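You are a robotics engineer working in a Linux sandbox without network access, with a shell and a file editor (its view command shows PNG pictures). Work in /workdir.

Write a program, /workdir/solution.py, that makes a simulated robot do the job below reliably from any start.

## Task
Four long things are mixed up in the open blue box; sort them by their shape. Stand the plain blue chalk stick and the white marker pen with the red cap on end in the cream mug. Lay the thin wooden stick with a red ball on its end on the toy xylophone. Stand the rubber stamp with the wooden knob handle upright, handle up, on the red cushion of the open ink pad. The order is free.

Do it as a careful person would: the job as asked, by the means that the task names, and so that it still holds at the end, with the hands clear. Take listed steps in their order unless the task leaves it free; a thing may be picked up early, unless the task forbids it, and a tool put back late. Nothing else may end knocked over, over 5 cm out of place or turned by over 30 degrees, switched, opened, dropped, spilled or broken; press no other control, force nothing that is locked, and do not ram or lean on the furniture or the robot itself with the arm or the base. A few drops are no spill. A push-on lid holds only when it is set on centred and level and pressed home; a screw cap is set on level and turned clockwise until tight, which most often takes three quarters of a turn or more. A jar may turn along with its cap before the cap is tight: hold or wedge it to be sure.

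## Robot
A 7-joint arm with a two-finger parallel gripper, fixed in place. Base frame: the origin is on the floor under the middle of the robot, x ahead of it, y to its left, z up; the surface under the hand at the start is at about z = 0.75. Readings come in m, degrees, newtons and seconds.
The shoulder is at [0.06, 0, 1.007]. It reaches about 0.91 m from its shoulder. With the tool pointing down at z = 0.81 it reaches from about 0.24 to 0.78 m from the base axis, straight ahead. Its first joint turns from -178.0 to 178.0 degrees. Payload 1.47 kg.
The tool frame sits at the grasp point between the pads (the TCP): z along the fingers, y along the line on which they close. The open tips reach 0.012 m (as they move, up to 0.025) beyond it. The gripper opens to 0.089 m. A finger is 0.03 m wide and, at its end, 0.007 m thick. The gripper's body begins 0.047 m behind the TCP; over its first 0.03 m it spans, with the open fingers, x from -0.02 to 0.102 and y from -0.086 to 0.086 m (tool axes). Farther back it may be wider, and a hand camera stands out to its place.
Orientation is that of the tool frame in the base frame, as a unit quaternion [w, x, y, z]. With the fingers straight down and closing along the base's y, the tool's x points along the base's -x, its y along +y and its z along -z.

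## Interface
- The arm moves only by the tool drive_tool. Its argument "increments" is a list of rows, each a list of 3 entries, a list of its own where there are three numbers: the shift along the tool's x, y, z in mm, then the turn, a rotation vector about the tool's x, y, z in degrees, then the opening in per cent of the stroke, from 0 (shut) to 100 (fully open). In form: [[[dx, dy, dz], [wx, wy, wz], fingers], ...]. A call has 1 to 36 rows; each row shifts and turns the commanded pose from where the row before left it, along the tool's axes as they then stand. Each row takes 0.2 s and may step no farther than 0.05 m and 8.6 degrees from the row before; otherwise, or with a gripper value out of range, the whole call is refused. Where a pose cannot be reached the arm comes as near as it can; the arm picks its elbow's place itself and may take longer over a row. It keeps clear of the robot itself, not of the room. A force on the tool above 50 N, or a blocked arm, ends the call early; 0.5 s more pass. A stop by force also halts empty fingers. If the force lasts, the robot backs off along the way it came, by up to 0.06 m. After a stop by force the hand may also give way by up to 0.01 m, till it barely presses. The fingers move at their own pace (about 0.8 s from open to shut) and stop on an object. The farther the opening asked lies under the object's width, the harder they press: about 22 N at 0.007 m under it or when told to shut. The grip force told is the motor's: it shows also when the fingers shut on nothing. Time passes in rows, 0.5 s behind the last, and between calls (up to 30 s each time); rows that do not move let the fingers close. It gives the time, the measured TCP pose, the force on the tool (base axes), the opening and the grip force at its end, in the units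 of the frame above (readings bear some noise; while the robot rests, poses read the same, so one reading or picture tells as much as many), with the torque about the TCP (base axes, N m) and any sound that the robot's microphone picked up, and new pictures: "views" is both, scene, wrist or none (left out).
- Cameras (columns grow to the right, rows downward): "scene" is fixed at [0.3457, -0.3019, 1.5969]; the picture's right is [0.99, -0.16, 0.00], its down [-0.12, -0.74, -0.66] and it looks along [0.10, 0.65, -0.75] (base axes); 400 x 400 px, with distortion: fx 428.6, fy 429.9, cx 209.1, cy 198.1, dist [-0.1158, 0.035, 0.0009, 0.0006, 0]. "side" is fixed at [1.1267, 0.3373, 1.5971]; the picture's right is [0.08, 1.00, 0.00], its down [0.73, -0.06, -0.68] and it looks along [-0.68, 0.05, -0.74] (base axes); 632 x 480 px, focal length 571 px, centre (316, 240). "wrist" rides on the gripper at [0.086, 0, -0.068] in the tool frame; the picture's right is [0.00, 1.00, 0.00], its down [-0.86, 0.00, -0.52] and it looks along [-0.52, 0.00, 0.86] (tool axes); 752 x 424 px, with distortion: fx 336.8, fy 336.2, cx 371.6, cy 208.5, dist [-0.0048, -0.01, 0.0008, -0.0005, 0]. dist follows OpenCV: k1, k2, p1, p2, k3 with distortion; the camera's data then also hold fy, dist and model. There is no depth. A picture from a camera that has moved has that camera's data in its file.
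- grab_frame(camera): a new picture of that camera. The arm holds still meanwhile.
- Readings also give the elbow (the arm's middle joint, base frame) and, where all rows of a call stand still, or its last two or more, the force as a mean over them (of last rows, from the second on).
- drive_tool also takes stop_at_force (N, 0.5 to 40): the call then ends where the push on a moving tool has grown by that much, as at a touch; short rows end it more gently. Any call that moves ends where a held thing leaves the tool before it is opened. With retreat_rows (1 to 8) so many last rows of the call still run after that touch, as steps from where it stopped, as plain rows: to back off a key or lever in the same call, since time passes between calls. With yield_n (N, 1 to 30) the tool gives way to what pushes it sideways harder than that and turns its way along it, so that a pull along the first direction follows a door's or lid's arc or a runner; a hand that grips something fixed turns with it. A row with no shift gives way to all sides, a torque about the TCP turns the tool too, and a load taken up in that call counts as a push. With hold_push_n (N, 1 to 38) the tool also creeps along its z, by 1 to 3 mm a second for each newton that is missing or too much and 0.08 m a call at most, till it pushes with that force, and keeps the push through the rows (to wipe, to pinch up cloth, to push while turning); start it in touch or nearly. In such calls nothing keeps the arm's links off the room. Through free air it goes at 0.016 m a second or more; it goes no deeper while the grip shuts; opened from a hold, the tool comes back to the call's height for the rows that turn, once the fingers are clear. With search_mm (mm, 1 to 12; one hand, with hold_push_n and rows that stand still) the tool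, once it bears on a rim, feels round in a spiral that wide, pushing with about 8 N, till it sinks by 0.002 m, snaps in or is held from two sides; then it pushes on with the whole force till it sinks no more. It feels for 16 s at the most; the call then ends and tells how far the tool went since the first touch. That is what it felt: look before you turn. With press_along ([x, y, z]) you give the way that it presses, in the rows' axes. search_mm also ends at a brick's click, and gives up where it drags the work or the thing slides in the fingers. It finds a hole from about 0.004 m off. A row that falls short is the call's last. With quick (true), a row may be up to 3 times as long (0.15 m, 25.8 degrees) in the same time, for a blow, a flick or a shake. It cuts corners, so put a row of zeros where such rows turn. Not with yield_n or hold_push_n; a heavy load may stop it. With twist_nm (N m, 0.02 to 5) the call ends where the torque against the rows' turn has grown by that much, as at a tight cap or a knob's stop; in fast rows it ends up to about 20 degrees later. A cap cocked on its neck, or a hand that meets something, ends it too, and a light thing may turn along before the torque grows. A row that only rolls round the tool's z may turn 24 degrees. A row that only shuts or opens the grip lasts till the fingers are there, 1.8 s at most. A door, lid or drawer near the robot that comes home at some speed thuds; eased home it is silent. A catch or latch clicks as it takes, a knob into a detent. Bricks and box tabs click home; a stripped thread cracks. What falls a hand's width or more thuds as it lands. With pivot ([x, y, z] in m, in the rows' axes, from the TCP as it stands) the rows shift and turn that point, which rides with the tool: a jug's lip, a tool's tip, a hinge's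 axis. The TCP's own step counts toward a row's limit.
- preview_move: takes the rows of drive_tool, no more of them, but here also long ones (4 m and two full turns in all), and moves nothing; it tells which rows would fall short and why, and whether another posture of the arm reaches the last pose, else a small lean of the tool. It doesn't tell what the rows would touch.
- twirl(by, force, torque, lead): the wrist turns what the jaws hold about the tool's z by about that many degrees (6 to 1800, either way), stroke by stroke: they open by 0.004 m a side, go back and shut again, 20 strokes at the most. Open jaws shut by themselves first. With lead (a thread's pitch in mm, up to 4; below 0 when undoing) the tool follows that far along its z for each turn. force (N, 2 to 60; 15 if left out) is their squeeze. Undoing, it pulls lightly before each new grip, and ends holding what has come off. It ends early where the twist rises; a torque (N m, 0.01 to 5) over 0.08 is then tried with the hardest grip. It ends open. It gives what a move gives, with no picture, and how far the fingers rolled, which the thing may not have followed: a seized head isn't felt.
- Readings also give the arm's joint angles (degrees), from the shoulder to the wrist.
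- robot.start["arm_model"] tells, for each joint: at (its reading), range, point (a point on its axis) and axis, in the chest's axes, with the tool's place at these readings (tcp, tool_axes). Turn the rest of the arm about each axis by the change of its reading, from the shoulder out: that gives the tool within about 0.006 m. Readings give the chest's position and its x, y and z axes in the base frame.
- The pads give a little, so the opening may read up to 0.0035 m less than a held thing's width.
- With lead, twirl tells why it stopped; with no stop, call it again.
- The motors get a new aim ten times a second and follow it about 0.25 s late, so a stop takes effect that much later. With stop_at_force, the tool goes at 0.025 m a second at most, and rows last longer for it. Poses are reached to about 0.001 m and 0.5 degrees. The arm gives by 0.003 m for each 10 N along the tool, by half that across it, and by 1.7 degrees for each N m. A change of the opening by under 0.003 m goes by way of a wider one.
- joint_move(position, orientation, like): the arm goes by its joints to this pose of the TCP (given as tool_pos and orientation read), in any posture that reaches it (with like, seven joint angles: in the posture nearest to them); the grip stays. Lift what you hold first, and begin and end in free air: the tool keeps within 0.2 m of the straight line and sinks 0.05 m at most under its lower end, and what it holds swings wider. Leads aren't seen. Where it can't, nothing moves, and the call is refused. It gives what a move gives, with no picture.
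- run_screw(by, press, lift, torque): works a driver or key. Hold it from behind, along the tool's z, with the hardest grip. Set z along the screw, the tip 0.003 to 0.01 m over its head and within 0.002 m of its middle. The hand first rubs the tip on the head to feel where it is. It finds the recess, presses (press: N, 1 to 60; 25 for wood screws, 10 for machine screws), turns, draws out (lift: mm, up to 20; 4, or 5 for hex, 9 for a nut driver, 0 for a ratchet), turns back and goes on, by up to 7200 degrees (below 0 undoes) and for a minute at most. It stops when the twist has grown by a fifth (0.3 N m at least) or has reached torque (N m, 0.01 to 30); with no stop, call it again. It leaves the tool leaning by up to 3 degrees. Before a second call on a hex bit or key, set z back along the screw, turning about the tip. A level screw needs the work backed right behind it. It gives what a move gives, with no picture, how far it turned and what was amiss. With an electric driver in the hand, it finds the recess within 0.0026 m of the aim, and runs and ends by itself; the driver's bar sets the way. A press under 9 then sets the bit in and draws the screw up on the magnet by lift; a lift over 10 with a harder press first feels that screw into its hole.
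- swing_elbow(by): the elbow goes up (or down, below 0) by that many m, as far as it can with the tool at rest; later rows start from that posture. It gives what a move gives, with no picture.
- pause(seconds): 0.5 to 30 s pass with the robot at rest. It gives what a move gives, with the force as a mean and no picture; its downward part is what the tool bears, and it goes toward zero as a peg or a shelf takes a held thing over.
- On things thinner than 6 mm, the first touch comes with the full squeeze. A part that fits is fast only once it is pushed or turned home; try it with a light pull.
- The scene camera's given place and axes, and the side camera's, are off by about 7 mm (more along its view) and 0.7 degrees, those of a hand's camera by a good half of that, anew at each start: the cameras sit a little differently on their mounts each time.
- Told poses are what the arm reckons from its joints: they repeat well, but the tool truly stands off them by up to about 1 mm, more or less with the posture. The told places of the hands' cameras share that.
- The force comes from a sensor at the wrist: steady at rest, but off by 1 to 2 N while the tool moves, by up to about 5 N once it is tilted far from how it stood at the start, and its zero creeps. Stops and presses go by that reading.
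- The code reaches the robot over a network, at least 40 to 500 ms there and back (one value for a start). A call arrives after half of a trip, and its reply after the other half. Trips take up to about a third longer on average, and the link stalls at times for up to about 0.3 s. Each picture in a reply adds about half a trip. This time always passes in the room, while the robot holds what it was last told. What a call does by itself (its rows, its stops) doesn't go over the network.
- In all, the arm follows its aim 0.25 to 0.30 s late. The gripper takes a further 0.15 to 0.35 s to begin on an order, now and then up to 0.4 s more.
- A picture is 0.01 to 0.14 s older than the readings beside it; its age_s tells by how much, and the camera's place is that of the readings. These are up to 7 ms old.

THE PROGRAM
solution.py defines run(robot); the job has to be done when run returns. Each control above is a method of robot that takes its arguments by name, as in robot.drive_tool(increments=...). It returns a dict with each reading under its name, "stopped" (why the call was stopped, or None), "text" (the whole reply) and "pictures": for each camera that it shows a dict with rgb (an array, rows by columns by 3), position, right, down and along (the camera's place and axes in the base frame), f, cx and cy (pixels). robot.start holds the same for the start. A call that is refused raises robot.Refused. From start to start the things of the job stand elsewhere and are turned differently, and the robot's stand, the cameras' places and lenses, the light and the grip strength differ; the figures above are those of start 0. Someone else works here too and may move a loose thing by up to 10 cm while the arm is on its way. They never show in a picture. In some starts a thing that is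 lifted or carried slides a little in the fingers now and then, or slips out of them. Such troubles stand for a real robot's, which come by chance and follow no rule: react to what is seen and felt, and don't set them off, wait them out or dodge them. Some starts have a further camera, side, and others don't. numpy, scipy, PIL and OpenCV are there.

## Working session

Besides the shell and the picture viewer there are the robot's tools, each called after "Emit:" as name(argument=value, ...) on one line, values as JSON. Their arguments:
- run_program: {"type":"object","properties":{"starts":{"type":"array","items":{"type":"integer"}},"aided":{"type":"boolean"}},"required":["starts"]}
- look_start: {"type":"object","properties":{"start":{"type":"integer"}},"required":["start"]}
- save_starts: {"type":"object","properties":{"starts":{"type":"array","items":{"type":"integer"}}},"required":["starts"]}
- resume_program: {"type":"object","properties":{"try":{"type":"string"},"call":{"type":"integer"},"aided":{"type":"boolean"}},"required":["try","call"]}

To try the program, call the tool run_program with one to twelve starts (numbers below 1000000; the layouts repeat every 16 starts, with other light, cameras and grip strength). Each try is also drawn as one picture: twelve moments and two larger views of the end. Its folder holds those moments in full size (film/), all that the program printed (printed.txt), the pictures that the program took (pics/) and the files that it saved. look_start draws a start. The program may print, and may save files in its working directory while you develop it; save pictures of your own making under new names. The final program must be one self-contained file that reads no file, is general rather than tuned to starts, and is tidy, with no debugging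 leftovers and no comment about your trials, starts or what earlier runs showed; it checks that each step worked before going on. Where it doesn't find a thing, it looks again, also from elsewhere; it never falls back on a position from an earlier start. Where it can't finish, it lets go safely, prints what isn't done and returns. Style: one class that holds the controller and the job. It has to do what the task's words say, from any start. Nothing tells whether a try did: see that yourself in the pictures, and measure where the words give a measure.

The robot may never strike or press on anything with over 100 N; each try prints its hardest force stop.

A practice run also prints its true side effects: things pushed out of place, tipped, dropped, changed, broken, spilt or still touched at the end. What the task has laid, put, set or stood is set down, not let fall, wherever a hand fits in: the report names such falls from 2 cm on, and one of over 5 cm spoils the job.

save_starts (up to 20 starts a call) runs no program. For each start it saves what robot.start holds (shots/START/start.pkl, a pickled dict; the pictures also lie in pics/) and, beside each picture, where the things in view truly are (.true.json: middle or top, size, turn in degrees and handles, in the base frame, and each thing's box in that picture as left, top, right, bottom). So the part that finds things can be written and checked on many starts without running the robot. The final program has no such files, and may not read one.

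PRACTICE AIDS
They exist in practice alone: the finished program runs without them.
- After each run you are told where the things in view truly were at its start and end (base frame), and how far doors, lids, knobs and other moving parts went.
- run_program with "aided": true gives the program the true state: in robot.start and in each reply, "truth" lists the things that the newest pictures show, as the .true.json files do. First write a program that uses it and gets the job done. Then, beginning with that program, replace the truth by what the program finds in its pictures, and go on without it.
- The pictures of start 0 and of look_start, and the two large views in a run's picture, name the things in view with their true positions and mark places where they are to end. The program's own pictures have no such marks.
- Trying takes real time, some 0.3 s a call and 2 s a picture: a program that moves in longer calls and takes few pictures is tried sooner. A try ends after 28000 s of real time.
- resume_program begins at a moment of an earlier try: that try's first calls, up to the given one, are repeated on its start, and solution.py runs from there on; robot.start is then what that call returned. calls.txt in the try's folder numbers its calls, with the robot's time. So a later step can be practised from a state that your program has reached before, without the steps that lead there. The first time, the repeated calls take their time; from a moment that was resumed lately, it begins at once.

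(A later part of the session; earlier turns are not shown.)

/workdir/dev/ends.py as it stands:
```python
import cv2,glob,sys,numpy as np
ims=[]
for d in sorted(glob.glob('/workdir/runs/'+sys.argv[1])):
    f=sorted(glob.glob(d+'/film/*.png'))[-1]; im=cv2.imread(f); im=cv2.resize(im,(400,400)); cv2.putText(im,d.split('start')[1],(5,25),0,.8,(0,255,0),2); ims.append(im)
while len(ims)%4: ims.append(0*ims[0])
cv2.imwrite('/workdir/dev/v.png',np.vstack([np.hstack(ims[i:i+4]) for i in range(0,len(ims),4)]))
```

```bash
cd /workdir; python3 dev/ends.py '032_*'; sed -n 420,740p solution.py
```

```text
def fit(views, parts, pose, spread, frame=None):
    """Moves a pose till the parts' outlines lie on the edges in all views.

    spread tells how freely it may shift along and turn about the axes of frame."""
    if frame is None:
        frame = shift(*carry(pose, np.concatenate([p.points.mean(0)[None] for p in parts])).mean(0))
    spread = np.r_[spread[:3], np.radians(spread[3:])] + 1e-7
    moved = np.zeros(6)
    size = parts[0].width * views[0].focal[0] / apart(views[0].pose, frame)[0]   # in pixels
    for reach in np.geomspace(np.clip(0.35 * size, 10, 28), 2, 6).round():
        edges = [find_edges(view, parts, pose, reach) for view in views]
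        points, gaps, slopes, weights = (np.concatenate(column) for column in zip(*edges))
        points, slopes = carry(invert(frame), points), slopes @ frame[:3, :3]
        step = solve_robustly(np.c_[slopes, np.cross(points, slopes)], gaps, weights, spread,
                              moved, 0.6 * reach)
        pose = frame @ twist(step) @ invert(frame) @ pose
        moved += step
    return pose


def fit_camera(views, parts, pose):
    """Finds how the camera truly sits on its mount from views of a known body.

    Corrects the views; gives that correction and the body's pose."""
    spread = np.r_[0.05, 0.05, 0.3, [0.004] * 3, [np.radians(0.4)] * 3, 0.5]
    moved, correction = np.zeros(10), np.eye(4)  # the last unknown: how far blur shifts an edge
    for reach in (14, 10, 7, 5, 3, 3):
        rows = []
        for view in views:
            points, gaps, slopes, weights = find_edges(view, parts, pose, reach)
            local, local_slopes = carry(invert(view.pose), points), slopes @ view.pose[:3, :3]
            rows.append((np.c_[slopes[:, :2], np.cross(points - pose[:3, 3], slopes)[:, 2],
                               -local_slopes, -np.cross(local, local_slopes), np.ones(len(gaps))],
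                         gaps - moved[9], weights))
        step = solve_robustly(*(np.concatenate(column) for column in zip(*rows)), spread, moved,
                              0.6 * reach)
        place = shift(*pose[:3, 3])
        pose = place @ twist([*step[:2], 0, 0, 0, step[2]]) @ invert(place) @ pose
        correction = correction @ twist(step[3:9])
        for view in views:
            view.pose = view.pose @ twist(step[3:9])
        moved += step
    return correction, pose


def sharpness(view, pixels, normals):
    """How plainly an edge runs through each pixel, square to its normal (0 to 1)."""
    steps = 1.5 * np.stack([normals, normals[:, ::-1] * [1, -1]])
    one, other = sample(view.image, pixels + steps), sample(view.image, pixels - steps)
    across, along = np.linalg.norm(one - other, axis=2) / (np.linalg.norm(one + other, axis=2) + 0.2)
    return np.clip((across - along - 0.005) / 0.035, 0, 1)


def likeness(views, parts, pose):
    """How well the views bear out parts at a pose (0 to 1), and how much of them they show."""
    tally = {id(piece): np.zeros(4) for piece in parts}
    shown = []
    for view in views:
        counts = np.zeros(2)
        for piece, points, normals in outline(view, parts, pose):
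            match, pixels = colour_map(view, piece.colour), project(view, points)
            probes = project(view, carry(pose, piece.probes))
            clear = sample(view.clear, probes)
            inside = np.maximum(sample(match, pixels - 2 * normals), sample(match, pixels - 4 * normals))
            edge = sharpness(view, pixels, normals) * inside * (1 - 0.5 * sample(match, pixels + 3 * normals))
            tally[id(piece)] += edge.sum(), len(edge), sample(match, probes) @ clear, clear.sum()
            counts += clear.sum(), len(clear)
        shown.append(counts[0] / max(counts[1], 1))
    edge, edges, fill, fills = np.transpose(list(tally.values()))
    scores = np.sqrt(fill / (fills + 1e-9)) * (0.1 + 0.9 * (edge + 2) / (edges + 4)) + 0.01
    weights = (fills >= 2) * np.minimum(1, 0.15 + edges / 8)   # a part behind the others tells little
    score = np.exp(np.average(np.log(scores), weights=weights)) if weights.any() else 0.0
    return score, (max(shown) + np.mean(shown)) / 2


def rough_likeness(views, parts, poses):
    """A quick rating of many poses: the parts' colours are there, and not all around too."""
    total, count = np.zeros((2, len(parts), len(poses)))
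    for view in views:
        distance = np.median(np.linalg.norm(carry(poses, parts[0].probes[:1])[:, 0] - view.pose[:3, 3], axis=1))
        for i, piece in enumerate(parts):
            size = round(1.25 ** round(np.log(piece.width * view.focal[0] / distance) / np.log(1.25)))
            key = piece.colour, size
            if key not in view.blobs:
                match = colour_map(view, piece.colour)
                near, far = (cv2.blur(match, (2 * int(k * size) + 1,) * 2) for k in (0.2, 1.3))
                view.blobs[key] = np.dstack([(near - 0.8 * far) * view.clear, view.clear])
            values = sample(view.blobs[key], project(view, carry(poses, piece.probes))).sum(1)
            total[i] += values[:, 0]
            count[i] += values[:, 1]
    return np.sqrt(np.clip(total / (count + 4), 0, None)).mean(0)


def candidates(views, item, rest, level, allowed, keep):
    """The most promising poses of a thing that rests in one way on one level."""
    parts = lit(item.parts, shift(z=level) @ rest, views[0].shade)
    if not parts:
        return []
    key = parts[0]
    key_point = carry(rest, key.points).mean(0)
    step = key.width / 3
    spots = []
    for view in views:
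        rows, columns = np.nonzero((colour_map(view, key.colour) * view.clear)[::2, ::2] > 0.5)
        spots.append(on_level(view, 2.0 * np.c_[columns, rows], level + key_point[2])[:, :2])
    spots = np.concatenate(spots)
    spots = np.unique(np.round(spots[allowed(spots)] / step), axis=0) * step
    if not len(spots):
        return []

    def place(guess):
        return (shift(guess[:, 0], guess[:, 1], level) @ turn("z", guess[:, 2])
                @ shift(*-key_point[:2]) @ rest)

    if len(spots) > 300:
        spots = spots[np.argsort(-rough_likeness(views, [key], place(np.c_[spots, 0 * spots[:, 0]])))[:300]]
    yaw_step = min(15.0, np.degrees(min(p.width for p in parts) / np.ptp(item.points, axis=0).max()) * 2)
    guess = np.array([[*spot, yaw] for spot in spots for yaw in np.arange(0, item.turns, yaw_step)])
    rating = rough_likeness(views, parts, place(guess))
    best = []
    while len(best) < 2 * keep and rating.max() > 0.1:
        best.append(guess[rating.argmax()])
        off = guess - best[-1]
        turned = np.abs(wrap(off[:, 2] * 360 / item.turns)) * item.turns / 360
        rating[(np.hypot(off[:, 0], off[:, 1]) < 0.8 * key.width) & (turned < 35)] = 0
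    if not best:
        return []
    best, random = np.array(best), np.random.default_rng(0)
    for scale in (0.7, 0.4, 0.2):
        jitter = np.r_[np.zeros((1, 3)), random.normal(size=(50, 3))] * [step, step, yaw_step] * scale
        trials = best[:, None] + jitter
        rating = rough_likeness(views, parts, place(trials.reshape(-1, 3))).reshape(len(best), -1)
        best = trials[np.arange(len(best)), rating.argmax(1)]
    return list(place(best[np.argsort(-rating.max(1))[:keep]]))


def sighting(views, item, pose, spread=ON_A_LEVEL):
    """A pose fitted to the views, with its score: its likeness, less when little of the thing is shown."""
    pose = fit(views, item.parts, pose, spread)
    score, shown = likeness(views, item.parts, pose)
    return pose, score * min(1.0, 0.2 + shown)


def search(views, item, allowed, level, rests, spread=ON_A_LEVEL, keep=3):
    """Sightings of a thing on a level. allowed tells for places (n x 2) whether it may be there."""
    return [sighting(views, item, pose, spread)
            for rest in rests for pose in candidates(views, item, rest, level, allowed, keep)]


def best_of(sightings):
    return max(sightings, key=lambda entry: entry[1], default=(None, 0.0))


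def around(point, radius):
    return lambda spots: np.linalg.norm(spots - point[:2], axis=1) < radius


def fit_in_hand(view, item, held):
    """How a thing sits in the tool frame: as before, unless the view plainly shows that it has slid or swung."""
    parts = [piece for piece in item.parts if piece.normal is None]
    pads = view.tool @ shift(z=0.012)

    def attempt(spread, swing=0, slide=0):
        """A fitted pose, and how much more of its outline lies on edges than not, less for a wide swing."""
        start = pads @ turn("y", swing) @ invert(pads) @ view.tool @ held @ shift(z=slide)
        pose = fit([view], parts, start, spread, pads)
        _, gaps, _, clarity = find_edges(view, parts, pose, 5)
        return pose, (np.minimum(2.5 * clarity, 1) * np.exp(-gaps ** 2 / 2) - 0.3).sum() - 0.4 * abs(swing)

    score = attempt(FAST_IN_THE_FINGERS)[1]
    moved = [attempt(LOOSE_IN_THE_FINGERS, swing, slide)
             for swing in range(-60, 61, 10) for slide in (-0.02, -0.01, 0, 0.01, 0.02)]
    other, other_score = best_of(moved)
    return invert(view.tool) @ other if other_score > max(score, 0) + 20 else held


def clutter_heights(views):
    """A map of how high unknown things may stand: space before bare table is free."""
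    x, y = np.meshgrid(MAP_CELLS, MAP_CELLS, indexing="ij")
    heights = np.full(x.shape, TABLE)
    bare = [cv2.blur(colour_map(view, "bare") * view.clear, (5, 5)) for view in views]
    for z in TABLE + np.arange(0.005, 0.1, 0.01):
        points = np.dstack([x, y, np.full(x.shape, z)])
        free = np.any([sample(mask, project(view, points)) > 0.7 for view, mask in zip(views, bare)], axis=0)
        heights[~free] = z + 0.005
    return heights


# ------------------------------------------------------------ arm and hand

STROKE = 0.0889
FINGER_HALF = 0.015
MAST = (-0.107, 0.16)   # the upright pole on the robot's stand


def fingertip(opening):
    """How far the fingertips reach beyond the TCP; they swing on parallel links."""
    return np.sqrt(0.055 ** 2 - (0.0355 - (STROKE - opening) / 2) ** 2) - 0.0299


def taper(near, far):
    """The corners of a body between two rectangles, each given as (z, x range, y range)."""
    return np.concatenate([cuboid(x, y, (z,)) for z, x, y in (near, far)])


def finger_bodies(opening):
    tip, inner, across = fingertip(opening), opening / 2, (-FINGER_HALF, FINGER_HALF)
    blade = taper((tip, across, (inner, inner + 0.007)), (tip - 0.036, across, (inner, inner + 0.010)))
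    root = taper((tip - 0.036, across, (inner, inner + 0.014)),
                 (tip - 0.066, across, (inner + 0.004, inner + 0.036)))
    return [body * [1, side, 1] for body in (blade, root) for side in (1, -1)]


def hand_bodies(opening):
    """The gripper without its fingers: knuckles, body, side block, camera, bracket and wrist."""
    wide = 0.058 + 0.028 * opening / STROKE
    return [taper((fingertip(opening) - 0.06, (-0.01, 0.01), (-wide, wide)), (-0.085, (-0.01, 0.01), (-wide, wide))),
            taper((-0.047, (-0.02, 0.02), (-0.053, 0.053)), (-0.077, (-0.023, 0.023), (-0.053, 0.053))),
            taper((-0.077, (-0.023, 0.023), (-0.053, 0.053)), (-0.15, (-0.04, 0.04), (-0.05, 0.05))),
            taper((-0.085, (-0.05, -0.02), (-0.02, 0.02)), (-0.135, (-0.052, -0.02), (-0.02, 0.02))),
            taper((-0.052, (0.07, 0.104), (-0.023, 0.023)), (-0.092, (0.07, 0.112), (-0.023, 0.023))),
            taper((-0.075, (0.07, 0.1), (-0.012, 0.012)), (-0.145, (0.02, 0.05), (-0.012, 0.012))),
            taper((-0.15, (-0.042, 0.042), (-0.042, 0.042)), (-0.27, (-0.048, 0.048), (-0.048, 0.048)))]


@lru_cache
def hand_skin(opening):
    """Points on the fingers, in the gap between them and, with some room to spare, on the rest of the hand.

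    Along the edges they lie so close that no thin wall passes between them."""
    gap = cuboid((-FINGER_HALF, FINGER_HALF), (-opening / 2, opening / 2), (fingertip(opening),) * 2)
    roomy = [body + 0.003 * np.sign(body - body.mean(0)) for body in hand_bodies(opening)]
    edges = [np.linspace(body[i], body[i | bit], int(np.linalg.norm(body[i] - body[i | bit]) / 0.005) + 2)
             for body in [gap] + finger_bodies(opening) + roomy for i in range(8) for bit in (1, 2, 4) if not i & bit]
    return np.concatenate(edges + [skin(roomy, 0.014)])


def make_arm(model, chest):
    """The arm's joints in the base frame, from the robot's own model of them."""
    tool = shift(*(chest + model["tcp"]))
    tool[:3, :3] = Rotation.from_matrix(np.transpose(model["tool_axes"])).as_matrix()
    axes = np.array(model["axis"])
    axes /= np.linalg.norm(axes, axis=1, keepdims=True)
    points = chest + model["point"]
    spins = np.zeros((7, 4, 4))   # how space moves as each joint turns
    spins[:, :3, :3], spins[:, :3, 3] = np.cross(np.eye(3), axes[:, None]), np.cross(points, axes)
    limits = np.array(model["range"], float)
    limits[1, 0] = -46.0          # the elbow is kept from leaning far back
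    return SimpleNamespace(at=np.array(model["at"]), limits=limits, axes=axes,
                           points=points, spins=spins, tool=tool, shoulder=points[1])


def forward(arm, joints):
    """For postures (n x 7): the tool poses, and each joint's axis and a point on it."""
    pose = np.tile(np.eye(4), (len(joints), 1, 1))
    axes, points = np.zeros((2, len(joints), 7, 3))
    for i, (axis, point, spin) in enumerate(zip(arm.axes, arm.points, arm.spins)):
        axes[:, i], points[:, i] = pose[:, :3, :3] @ axis, pose[:, :3, :3] @ point + pose[:, :3, 3]
        angle = np.radians(joints[:, i] - arm.at[i])[:, None, None]
        pose = pose @ (np.eye(4) + np.sin(angle) * spin + (1 - np.cos(angle)) * (spin @ spin))
    return pose @ arm.tool, axes, points


def from_column(arm, tools):
    """How near the hand comes to the axis of the robot's column."""
    hand = carry(tools, np.array([[0, 0.04, -0.03], [0, -0.04, -0.03], [0.08, 0, -0.07], [0, 0, -0.25]]))
    return np.linalg.norm((hand - arm.shoulder)[..., :2], axis=-1).min(-1)


def postures(arm, tools):
    """Elbow-up joint angles for tool poses, and how awkward each is (inf: out of reach)."""
    wrist = tools[:, :3, 3] - 0.25 * tools[:, :3, 2] - arm.shoulder
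    bearing = heading(wrist)
    joints = np.tile([0.0, 0, 0, 105, 0, 70, 0], (len(tools), 1))
    joints[:, 0] = bearing
    joints[:, 1] = np.interp(np.hypot(wrist[:, 0], wrist[:, 1]), (0.2, 0.75), (-30, 50))
    joints[:, 6] = wrap(bearing - heading(tools[:, :3, 1]) - 90)
    ease = np.array([1, 1, 0.15, 1, 0.6, 1, 1])
    for _ in range(25):
        poses, axes, points = forward(arm, joints)
        error = np.c_[tools[:, :3, 3] - poses[:, :3, 3],
                      0.15 * np.cross(poses[:, :3, :3], tools[:, :3, :3], axis=1).sum(2)]
        slopes = np.concatenate([np.cross(axes, poses[:, None, :3, 3] - points), 0.3 * axes], axis=2)
        weighted = slopes * ease[:, None]
        step = (weighted @ np.linalg.solve(np.swapaxes(slopes, 1, 2) @ weighted + 5e-4 * np.eye(6),
                                           error[..., None]))[..., 0]
        joints += np.degrees(step / np.maximum(1, np.abs(step).max(1, keepdims=True) / 0.4))
    joints = wrap(joints)
    room = np.minimum(joints - arm.limits[:, 0], arm.limits[:, 1] - joints).min(1)
    near = from_column(arm, tools)
    stretch = np.linalg.norm(points[:, 4] - arm.shoulder, axis=1)
    cost = (np.exp((12 - room) / 8) + np.exp((0.18 - near) / 0.025) + np.exp((stretch - 0.635) / 0.01)
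            + (joints[:, 2] / 60) ** 2 + (joints[:, 4] / 110) ** 2 + (joints[:, 6] / 250) ** 2
            + np.exp(-(joints[:, 5] / 15) ** 2) * (joints[:, 4] / 30) ** 2)
    flipped = np.einsum("nij,nij->n", poses[:, :3, :3], tools[:, :3, :3]) < 2.9
    cramped = (room < 6) | (near < 0.14) | (np.linalg.norm(points[:, 2, :2] - MAST, axis=1) < 0.1)
    cost[(np.linalg.norm(error, axis=1) > 0.001) | flipped | cramped] = np.inf
    return joints, cost


def between(start, end, stride):
    """Poses along the straight way from one pose to another, without the first."""
    distance, angle = apart(start, end)
    count = int(max(distance / stride, angle / 4)) + 1
    shares = np.arange(1, count + 1)[:, None] / count
    poses = shift(*(start[:3, 3] + shares * (end[:3, 3] - start[:3, 3])).T)
    poses[:, :3, :3] = start[:3, :3] @ Rotation.from_rotvec(shares * turning(start, end)).as_matrix()
    return poses


# ---------------------------------------------------------------- planning
# The hand comes to everything straight from above, so a height map tells what is in its way.

CELL = 0.001
MARGINS = (2, 3, 5, 8, 12)                 # in cells
PENALTIES = (np.inf, 1.0, 0.6, 0.3, 0.1)   # for coming within each margin
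FINGER_GAP = 0.0018                        # between the fingertips and what a thing lies on
LINE_OF_SIGHT = np.linspace((0.075, 0, -0.05), (0.04, 0, -0.02), 20)   # from the camera toward the fingers
COST_LIMITS = (7, 12, 16, 22, 30)          # what a plan may cost before the next set of stages is tried
BOX_LEEWAY = 0.045                         # how far the box may be moved
```

View /workdir/dev/v.png

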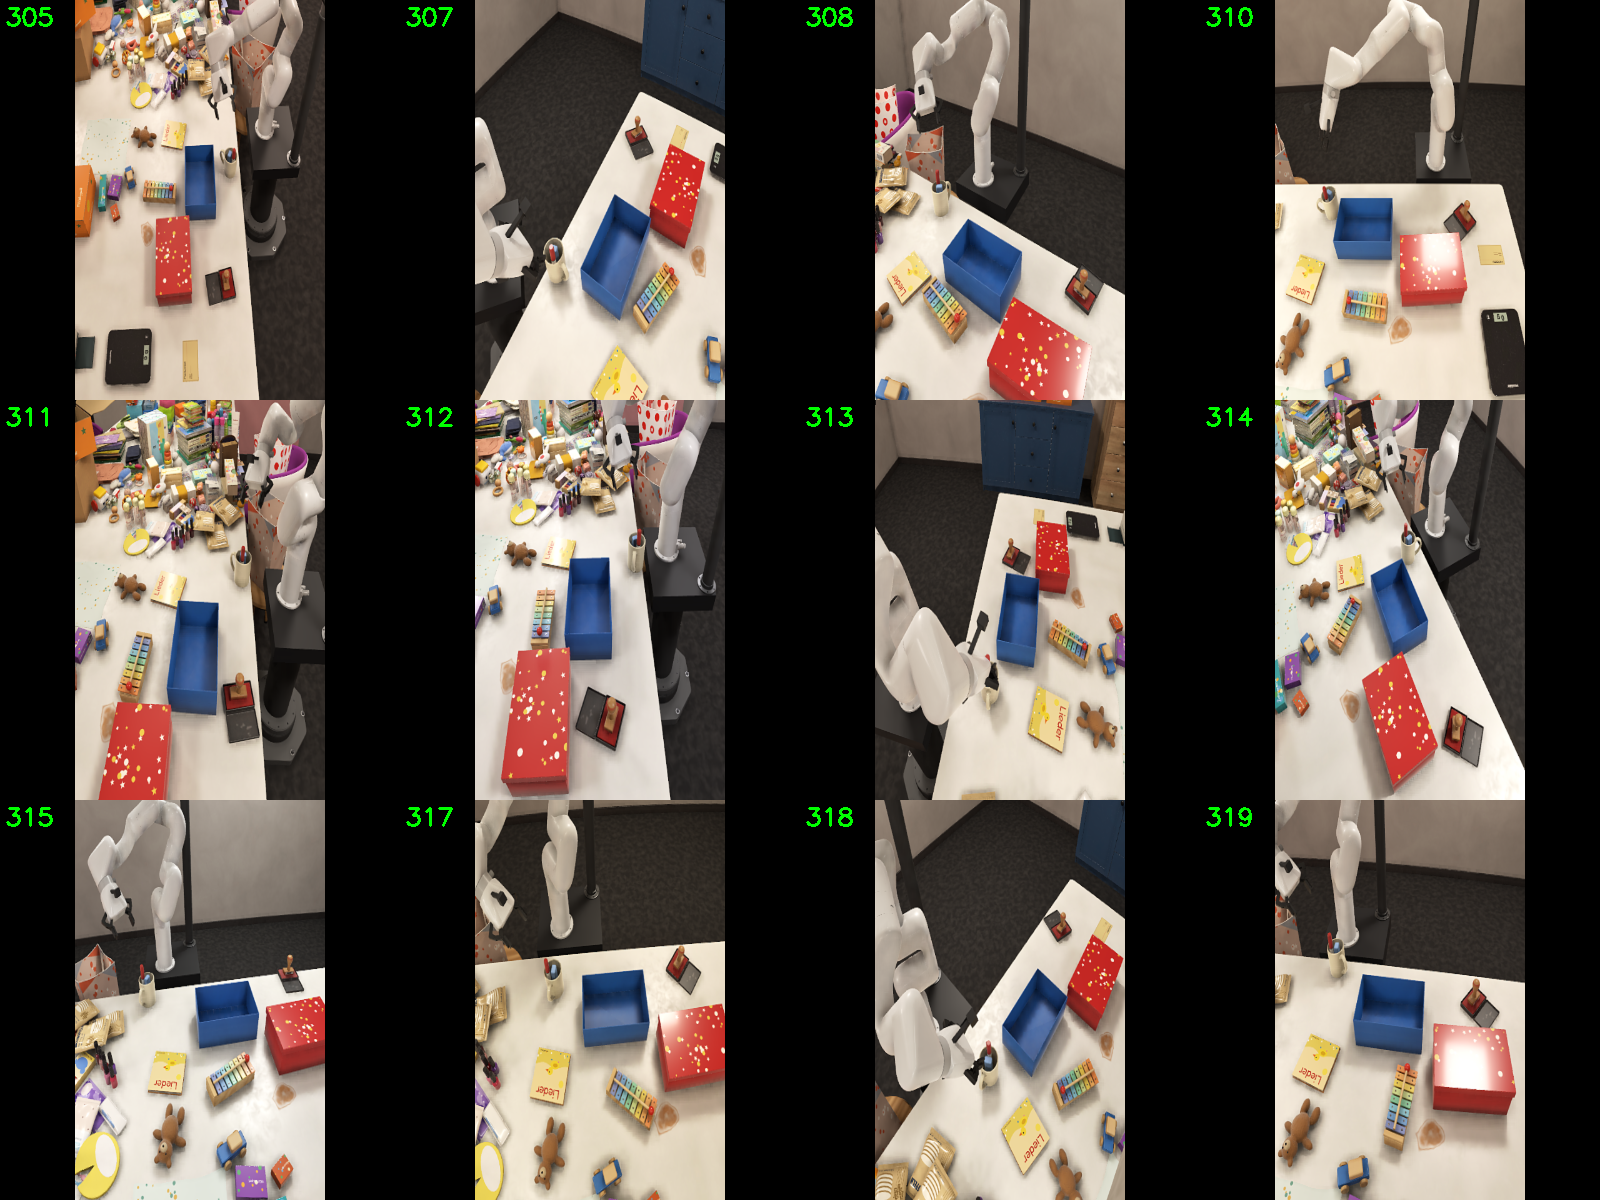

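```bash
cd /workdir; sed -n 740,1130p solution.py
```

```text
BOX_LEEWAY = 0.045                         # how far the box may be moved
LIFT = 0.135                               # how far the hand rises to carry a thing over the others
RELEASE_GAP = 0.007                        # how much wider than a thing the fingers open to let go


def make_world(arm, poses, bodies, clutter):
    """What the planner knows: height maps of the known bodies, one for each margin, and of all else."""
    points = np.concatenate(bodies)[:, :2]
    corner = points.min(0) - 0.3
    heights = np.full(((points.max(0) + 0.3 - corner) / CELL).astype(int), TABLE, np.float32)
    grid = np.dstack(np.meshgrid(MAP_CELLS, MAP_CELLS, indexing="ij"))
    clutter, bare = clutter.copy(), clutter <= TABLE
    for body in bodies:
        cells = np.round((body[:, :2] - corner) / CELL).astype(np.int32)
        cv2.fillConvexPoly(heights, cv2.convexHull(cells[:, ::-1].copy()), float(body[:, 2].max()))
        near = over(body, grid, 0.015)
        clutter[near], bare[near] = TABLE, False
    layers = []
    for margin, step in zip(MARGINS, np.diff(MARGINS, prepend=0)):
        disc = np.hypot(*np.mgrid[-step:step + 1, -step:step + 1]) < step + 0.3
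        heights = cv2.dilate(heights, disc.astype(np.uint8))
        # Tall things are also kept away from upward; low surfaces are there to be touched.
        layers.append(np.where(heights > TABLE + 0.06, heights + margin * CELL, heights - 0.003))
    return SimpleNamespace(arm=arm, poses=poses, corner=corner, layers=layers, clutter=clutter - 0.003,
                           bare=bare)


def look_up(heights, corner, cell, places):
    rows, columns = (np.clip(((places[:, i] - corner[i]) / cell + 0.5).astype(int), 0, heights.shape[i] - 1)
                     for i in (0, 1))
    return heights[rows, columns]


def crowding(world, poses, points):
    """For each pose, the cost of the points it carries coming near to anything."""
    places = carry(poses, points)
    low = places[..., 2] < TABLE + 0.15
    rows, places = np.nonzero(low)[0], places[low]
    sunk = look_up(world.clutter, (MAP_CELLS[0],) * 2, 0.01, places) - places[:, 2]
    cost = 4 * np.sqrt(np.bincount(rows, np.maximum(sunk, 0), len(poses)))   # unknown things may be lower
    for penalty, layer in zip(PENALTIES[::-1], world.layers[::-1]):
        near = look_up(layer, world.corner, CELL, places) > places[:, 2]
        rows, places = rows[near], places[near]
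        cost[np.unique(rows)] += penalty
    return cost


def leaning(world, tools):
    """The cost of the tool's lean alone; inf where the arm is plainly too short."""
    lean = np.degrees(np.arccos(np.clip(-tools[..., 2, 2], -1, 1)))
    reach = np.linalg.norm(tools[..., :3, 3] - 0.25 * tools[..., :3, 2] - world.arm.shoulder, axis=-1)
    cost = (lean / 70) ** 2 + (lean / 58) ** 6 + (3 * tools[..., 2, 1]) ** 4
    return np.where((lean < 68) & (reach < 0.73), cost, np.inf)


def tool_cost(world, tools, openings):
    """The cost of the hand's nearness to things and of the arm's posture, at and above these poses."""
    cost = np.zeros(len(tools))
    for opening in np.unique(openings):
        for stride in (15, 1):   # a few of the hand's points already rule out most poses
            some = (openings == opening) & np.isfinite(cost)
            cost[some] = crowding(world, tools[some], hand_skin(round(opening, 3))[::stride])
    for rise in (0.0, LIFT):
        some = np.isfinite(cost)
        if some.any():
            cost[some] += postures(world.arm, shift(z=rise) @ tools[some])[1] / 2
    return cost


def grips(item, upright):
    """Where a thing may be pinched: place along it, depth behind the fingertips, direction about it, width, cost."""
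    if item is CHALK:
        # Lying, it is too heavy to be held level by its end.
        places = (0.011, 0.02, 0.027, 0.048, 0.069, 0.076, 0.085) if upright else (0.028, 0.038, 0.048, 0.058, 0.068)
        return [(place, 0.013, angle, width, extra + ((place - 0.048) / (0.026 if upright else 0.012)) ** 2)
                for place in places for angle, width, extra in ((0, 0.02, 0.0), (90, 0.031, 0.3))]
    if item is STAMP:
        by_knob = [(0.062, depth, angle, 0.032, cost) for angle in range(0, 180, 15)
                   for depth, cost in ((0.026, 0.0), (0.019, 0.3), (0.013, 0.8))]
        return by_knob if upright else by_knob + [(0.013, 0.015, 0, 0.062, 1.0), (0.013, 0.015, 90, 0.032, 1.0)]
    if item is MARKER:
        return [(place, 0.013, 90, 0.018, 20 * abs(place - 0.07))
                for place in (0.017, 0.027, 0.045, 0.07, 0.095, 0.108, 0.118)]
    return [(place, 0.013, 90, 0.008, 30 * abs(place - 0.108)) for place in (0.03, 0.06, 0.085, 0.108, 0.13)]


def pinches(point, closing, depth, width, floor):
    """Tool poses that pinch at a point with the fingertips above a floor, with their openings and costs."""
    z = (closing[2] * closing - UP) / np.sqrt(1 - closing[2] ** 2)
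    grip = shift(*point)
    grip[:3, :3] = np.c_[np.cross(closing, z), closing, z]
    tools = grip @ turn("y", np.arange(-56, 57, 8.0)) @ shift(z=depth - fingertip(width))
    pads = carry(tools, cuboid((-FINGER_HALF, FINGER_HALF), (0,), (fingertip(width),)))
    for spare, cost in ((0.024, 0.0), (0.012, 0.8)):
        tips = carry(tools, np.concatenate(finger_bodies(width + spare) + finger_bodies(width)))
        rise = np.maximum(0, floor - tips[..., 2].min(1))
        for tool, bite in zip(shift(z=rise) @ tools, point[2] - rise - pads[..., 2].min(1)):
            if bite > 0.002:
                yield tool, width + spare, cost + np.exp(1 - bite / 0.002)


def grasps(world, item, pose):
    """Ways to take a thing: tool poses, the thing's poses in the tool frame, widths, openings and costs."""
    floor = carry(pose, item.points)[:, 2].min() + FINGER_GAP
    upright = abs(pose[2, 2]) > 0.8
    choices = grips(item, upright)
    if not upright and abs(pose[2, 2]) > 0.1 and item is not STAMP:   # held shallowly, it can be laid flat again
        choices += [(place, 0.005, angle, width, cost + 1) for place, _, angle, width, cost in choices]
    entries = []
    for roll in (0,) if upright or item is STAMP else (0, 12, -12):   # it rolls flush with slanted fingers
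        rolled = pose @ turn("z", roll)
        for place, depth, angle, width, cost in choices:
            closing = (rolled @ turn("z", angle))[:3, 0]
            entries += [(tool, invert(tool) @ rolled, width, opening, cost + extra + abs(closing[2]) / 0.2)
                        for side in (1, -1) if abs(closing[2]) < 0.6 for tool, opening, extra
                        in pinches(pose[:3, 3] + place * pose[:3, 2], side * closing, depth, width, floor)]
    tools, held, widths, openings, costs = (np.array(column) for column in zip(*entries))
    costs += np.where(carry(held, item.points)[..., 2].min(1) > -0.04, leaning(world, tools), np.inf)
    if item is MARKER:   # seen end on, it could swing in the fingers unnoticed
        sight = carry(held, item.middle[None])[:, 0] - LINE_OF_SIGHT[0]
        costs += 4.0 * (np.abs((sight * held[:, :3, 2]).sum(1)) > 0.87 * np.linalg.norm(sight, axis=1))
    some = np.isfinite(costs)
    costs[some] += (tool_cost(world, tools[some], openings[some])
                    + np.minimum(0.7, crowding(world, tools[some], LINE_OF_SIGHT)))
    some = np.isfinite(costs)
    return SimpleNamespace(tools=tools[some], held=held[some], widths=widths[some], openings=openings[some],
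                           costs=costs[some])


def end_over_end(item):
    return shift(z=item.length) @ turn("x", 180)


def with_crowding(world, item, entries):
    """The poses and costs of (pose, cost) entries, with the cost of the thing coming near to others."""
    poses, costs = (np.array(column) for column in zip(*entries))
    return poses, costs + crowding(world, poses, skin(item.bodies, 0.005))


def goals(world, item):
    """The poses in which a thing is where it belongs, with a cost for each."""
    home = HOMES[item.name]
    surface = world.poses[home.name] @ shift(z=surface_height(home))
    if item is STAMP:
        entries = [(surface @ turn("z", half + off), (off / 18) ** 2)
                   for half in (0, 180) for off in (0, 8, -8, 16, -16)]
    elif item is MALLET:
        along = [(off, item.length / 2, (off / 10) ** 2) for off in (0, 8, -8, 16, -16)]
        across = [(off, 0.105, 4.0) for off in (70, 90, 110)]
        entries = [(surface @ shift(-0.006) @ turn("z", half + off) @ shift(-middle) @ item.rests[0] @ turn("z", roll),
                    cost + (roll / 20) ** 2)
                   for half in (0, 180) for off, middle, cost in along + across for roll in (0, 12, -12, 24, -24)]
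    elif item is CHALK:   # off the middle, to leave room for the marker
        entries = [(surface @ turn("z", angle) @ shift(side) @ end, 0.0) for angle in range(0, 360, 20)
                   for side in (0.006, -0.006) for end in (np.eye(4), end_over_end(item))]
    else:
        x, y = (grid.ravel() for grid in np.meshgrid(*[np.arange(-0.026, 0.027, 0.002)] * 2))
        spots = surface @ shift(x, y)
        blocked = look_up(world.layers[0], world.corner, CELL, spots[:, :3, 3]) > surface[2, 3] + 0.003
        room = np.hypot(x[:, None] - x[blocked], y[:, None] - y[blocked]).min(1)
        spot = spots[np.minimum(room, 0.034 - np.hypot(x, y)).argmax()]
        entries = [(spot @ turn("z", angle) @ end, extra) for angle in range(0, 360, 15)
                   for end, extra in ((np.eye(4), 0.0), (end_over_end(item), 1.0 * (item is MARKER)))]
    return with_crowding(world, item, entries)


def stages(world, item):
    """Sets of poses in which a thing could be set down to be taken anew, with their costs.

    The first are in the box, the others on the roomiest patches of bare table within easy reach."""
    rests = [shift(*-carry(rest, item.middle[None])[0, :2]) @ rest
             for rest in (item.rests[:1] if item is MARKER else item.rests)]
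    floor = world.poses[BOX.name] @ shift(z=surface_height(BOX))
    yield with_crowding(world, item, [(floor @ shift(x) @ turn("z", angle) @ rest, 1.0)
                                      for x in (0.05, -0.05) for angle in (0, 180) for rest in rests])
    grid = np.dstack(np.meshgrid(MAP_CELLS, MAP_CELLS, indexing="ij"))
    room = 0.01 * cv2.distanceTransform(world.bare.astype(np.uint8), cv2.DIST_L2, 5)
    ease = np.minimum(room, 0.14) - 0.2 * np.abs(np.linalg.norm(grid - world.arm.shoulder[:2], axis=2) - 0.45)
    for first in (0, 22, 11):
        spot = grid[np.unravel_index(ease.argmax(), ease.shape)]
        ease[np.linalg.norm(grid - spot, axis=2) < 0.1] -= 0.05
        yield with_crowding(world, item, [(shift(*spot, TABLE) @ turn("z", angle) @ rest, 1.0)
                                          for angle in range(first, 360, 45) for rest in rests])


def best_move(world, holds, poses, costs):
    """The cheapest way to bring a thing to one of some poses: (cost, which hold, which pose)."""
    tools = poses @ invert(holds.held)[:, None]
    bounds = holds.costs[:, None] + costs + leaning(world, tools)
    order = np.argsort(bounds, axis=None)[:min(np.isfinite(bounds).sum(), 6000)]
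    best = np.inf, None, None
    for first in range(0, len(order), 300):
        rows, columns = np.unravel_index(order[first:first + 300], bounds.shape)
        if bounds[rows[0], columns[0]] > best[0] - 0.3:
            break
        total = bounds[rows, columns] + tool_cost(world, tools[rows, columns], holds.widths[rows] + RELEASE_GAP)
        if total.min() < best[0]:
            best = total.min(), rows[total.argmin()], columns[total.argmin()]
    return best


def plan(world, item, holds):
    """The best of some holds, the pose to bring the thing to with it, and whether that is its goal; or None.

    Where no hold will do for the goal, the thing goes to a stage on the way there."""
    poses, costs = goals(world, item)
    count, detours = len(poses), stages(world, item)
    for limit in COST_LIMITS if len(holds.costs) else ():
        if limit > COST_LIMITS[0]:
            stops, stop_costs = next(detours)
            onward = [cost + best_move(world, grasps(world, item, stop), poses, costs)[0]
                      if np.isfinite(cost) else np.inf for stop, cost in zip(stops, stop_costs)]
            poses, costs = np.r_[poses, stops], np.r_[costs, onward]
        cost, row, column = best_move(world, holds, poses, costs)
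        if cost < limit:
            return row, poses[column], column < count
    return None


def touches(world, item, pose, course):
    """Tool poses with the tips of the shut fingers on a thing, how far each is off it across its course, and costs."""
    points = carry(pose, skin(item.bodies, 0.004))
    yaws = (75, 90, 105) if item.rolls else (0, 45, 75, 90, 105, 135)
    tilts = np.array([turn("z", half + yaw) @ turn("y", pitch) @ turn("x", 180 + roll) @ shift(z=-fingertip(0.0))
                      for half in (0, 180) for yaw in yaws for pitch in (0, 8, -8) for roll in (0, 20, -20)])
    entries = []
    for place in np.linspace(0.011, item.length - 0.011, 7):
        spot = pose[:3, 3] + place * pose[:3, 2]
        spot[2] = points[around(spot, 0.018)(points[:, :2]), 2].max()
        entries += [(tool, off, (off / 0.015) ** 2 + 10 * abs(place - item.middle[2]))
                    for off in np.linspace(-0.012, 0.012, 13 if item.rolls else 5)
                    for tool in shift(*spot) @ course @ shift(y=off) @ tilts]
    tools, offs, costs = (np.array(column) for column in zip(*entries))
    costs += 4 * leaning(world, tools) + tool_cost(world, tools, np.zeros(len(tools)))
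    some = np.isfinite(costs)
    return tools[some], offs[some], costs[some]


def drag_stroke(world, item, pose, box_shift, random):
    """The tool poses between which the tips of the shut fingers draw a thing out into the open, or None.

    A round thing is rolled, and follows the fingers only half of their way. Where an end runs into
    something, the thing is touched far from there, so that it turns. Unless it rolls freely it may
    take the box along, which has already moved by box_shift."""
    course = turn("z", heading(pose[:3, 2 if abs(pose[2, 2]) < 0.8 else 1]))
    tools, offs, costs = touches(world, item, pose, course)
    room = CELL * cv2.distanceTransform((world.layers[0] < TABLE + 0.06).astype(np.uint8), cv2.DIST_L2, 5)
    core = carry(pose, skin(item.bodies, 0.005) * (0.7, 0.7, 1))
    in_box = over(carry(world.poses[BOX.name], BOX.bodies[0]), pose[:3, 3])
    overlooked = 0.025 * in_box   # what else lies in the box may be nudged aside
    slides = (0, 0.015, -0.015, 0.03, -0.03)
    best = np.inf, None
    for along, across in product((0,) if item.rolls and in_box else slides,
                                 np.arange(-20, 21, 4) / 1000 if item.rolls else slides):
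        way, rolled = course[:3, :2] @ (along, across), across * item.rolls
        stroke = way + rolled * course[:3, 1]
        passed = np.r_[core + way / 2, core + way]
        stuck = passed[look_up(world.layers[0], world.corner, CELL, passed) > passed[:, 2] + overlooked]
        lever = np.linalg.norm((tools[:, None, :3, 3] + way - stuck[::5])[..., :2], axis=2).min(1, initial=1.0)
        some = np.nonzero((np.abs(offs + 1.2 * rolled) < 0.013) & (lever > 0.08))[0]
        shoves = in_box and (len(stuck) or not item.rolls) and np.linalg.norm(box_shift + stroke) > BOX_LEEWAY
        if shoves or not way.any() or not len(some):
            continue
        some = some[np.argsort(costs[some])[:200]]
        openness = np.minimum(look_up(room, world.corner, CELL, core + way), 0.08).mean()
        prospect = grasps(world, item, shift(*way) @ pose).costs.min(initial=5.0) - 150 * openness
        total = prospect + random.uniform(0, 1) + costs[some] + sum(
            tool_cost(world, shift(*share * stroke) @ tools[some], 0.0 * some) / 2 for share in (0.5, 1))
        if total.min() < best[0]:
            start = tools[some[total.argmin()]]
            best = total.min(), (start, shift(*stroke) @ start)
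    return best[1]


# ----------------------------------------------------------------- the job

SURE = {"blue box": 0.5, "mug": 0.36, "ink pad": 0.42, "xylophone": 0.55,
        "chalk": 0.52, "stamp": 0.55, "mallet": 0.55, "marker": 0.45}   # the least score of a true sighting
PLAIN = 0.72        # a score that leaves no doubt
ROUNDS, ATTEMPTS = 5, 7   # how often the things are gone through, and each is tried in a round
SIDES = ((-0.02, 0.07), (-0.02, -0.07))   # where the camera stands off a thing for a pair of views


class Sorter:
    """Sorts the four long things out of the blue box. A step that fails raises RuntimeError."""

    def __init__(self, robot):
        self.robot, self.reading = robot, robot.start
        self.arm = make_arm(robot.start["arm_model"], np.array(robot.start["chest position"]))
        picture = robot.start["pictures"]["wrist"]
        self.white = table_white(picture["rgb"])
        self.mount = invert(self.tool) @ told_pose(picture)
        self.opening = STROKE
        self.poses = {}      # by name, where each thing was last seen
        self.traces = {}     # by name, where to begin looking for a thing that is lost
        self.clutter = None
        self.box_at_first = None
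        self.load = None     # the thing in the fingers
        self.held = None     # its pose in the tool frame
        self.width = None    # its width between the fingers
        self.origin = None   # the tool's pose where it was taken
        self.fallen = set()  # the names of things that have slipped out and not been taken since
        self.setbacks = {item.name: 0 for item in LONG_THINGS}
        self.random = np.random.default_rng(0)   # so that a step that has failed is tried a little differently

    # ---- moving

    @property
    def tool(self):
        pose = shift(*self.reading["tool_pos"])
        pose[:3, :3] = Rotation.from_quat(np.roll(self.reading["orientation"], -1)).as_matrix()
        return pose

    def still_row(self):
        return [[0, 0, 0], [0, 0, 0], 100 * self.opening / STROKE]

    def drive(self, poses, **options):
        """Moves the tool through poses, or till it is stopped."""
        before = np.r_[self.tool[None], poses[:-1]]
        rows = [[(1000 * step[:3, 3]).tolist(), np.degrees(turning(np.eye(4), step)).tolist(), self.still_row()[2]]
                for step in invert(before) @ poses] + [self.still_row()]
        for first in range(0, len(rows), 36):
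            self.reading = self.robot.drive_tool(increments=rows[first:first + 36], **options)
            if self.reading["stopped"]:
                break
        self.check_grip()

    def check_arrival(self):
        if self.reading["stopped"]:
            raise RuntimeError(f"a move has ended early: {self.reading['stopped']}")

    def move(self, poses, **options):
        """Moves the tool through poses, all the way."""
        self.drive(poses, **options)
        self.check_arrival()

    def set_fingers(self, opening):
        self.opening = min(opening, STROKE)
        self.reading = self.robot.drive_tool(increments=[self.still_row()] * 3)

    def check_grip(self):
        if self.load and self.reading["gripper_width"] < 0.5 * self.width:
            item, self.load = self.load, None
            self.lose(item, np.r_[self.tool[:2, 3], TABLE])
            self.fallen.add(item.name)
            raise RuntimeError(f"the {item.name} has slipped out")

    def extent(self):
        """The corners of the hand and its load, in the tool frame."""
        bodies = finger_bodies(0.0) + finger_bodies(STROKE) + hand_bodies(STROKE)
        return np.concatenate(bodies + ([carry(self.held, self.load.points)] if self.load else []))

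    def above(self, tool):
        """The tool pose raised till the hand and its load pass over everything."""
        clear = max([self.top(item) for item in self.standing()] + [TABLE + 0.1]) + (0.03 if self.load else 0.02)
        return shift(z=max(0.0, clear - carry(tool, self.extent())[:, 2].min())) @ tool

    def rise(self):
        goal = self.above(self.tool)
        if apart(self.tool, goal)[0] > 0.005:
            self.move(between(self.tool, goal, 0.012))

    def travel(self, tool):
        """Goes over everything to a tool pose, or to the free air straight above it."""
        self.rise()
        try:
            self.swing(self.above(tool))
        except self.robot.Refused:   # the way may be open to the unfolded arm
            self.swing(self.above(turn("z", heading(tool[:3, 3])) @ shift(0.48, 0, TABLE + 0.3) @ turn("x", 180)))
            self.swing(self.above(tool))

    def swing(self, goal, splits=3):
        """Goes by the joints, elbow up; by way of a roomier pose where the hand would dip, stray or come too near."""
        joints, cost = postures(self.arm, goal[None])
        if not np.isfinite(cost[0]):
            raise self.robot.Refused("a place is out of reach")
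        way = forward(self.arm, np.linspace(self.reading["joint angles"], joints[0], 11))[0]
        dip = max(self.above(pose)[2, 3] - pose[2, 3] for pose in way)
        stray = np.linalg.norm(way[5, :3, 3] - (way[0] + way[-1])[:3, 3] / 2)
        near = from_column(self.arm, way)
        if splits and (dip > 0.008 or stray > 0.12 or near.min() < min(near[0], near[-1], 0.17) - 0.01):
            outward = turn("z", heading(way[5, :3, 3] - self.arm.shoulder))[:3, 0]
            vias = np.array([shift(*((max(0, 0.2 - near[i]) + extra) * outward + dip / 2 * UP)) @ self.above(way[i])
                             for extra in (0, 0.05, 0.1) for i in (5, 4, 6)])
            self.swing(vias[np.isfinite(postures(self.arm, vias)[1]).argmax()], splits - 1)
            self.swing(goal, splits - 1)
            return
        orientation = np.roll(Rotation.from_matrix(goal[:3, :3]).as_quat(), 1)
        self.reading = self.robot.joint_move(position=goal[:3, 3].tolist(), orientation=orientation.tolist(),
                                             like=joints[0].tolist())
        self.check_grip()
```

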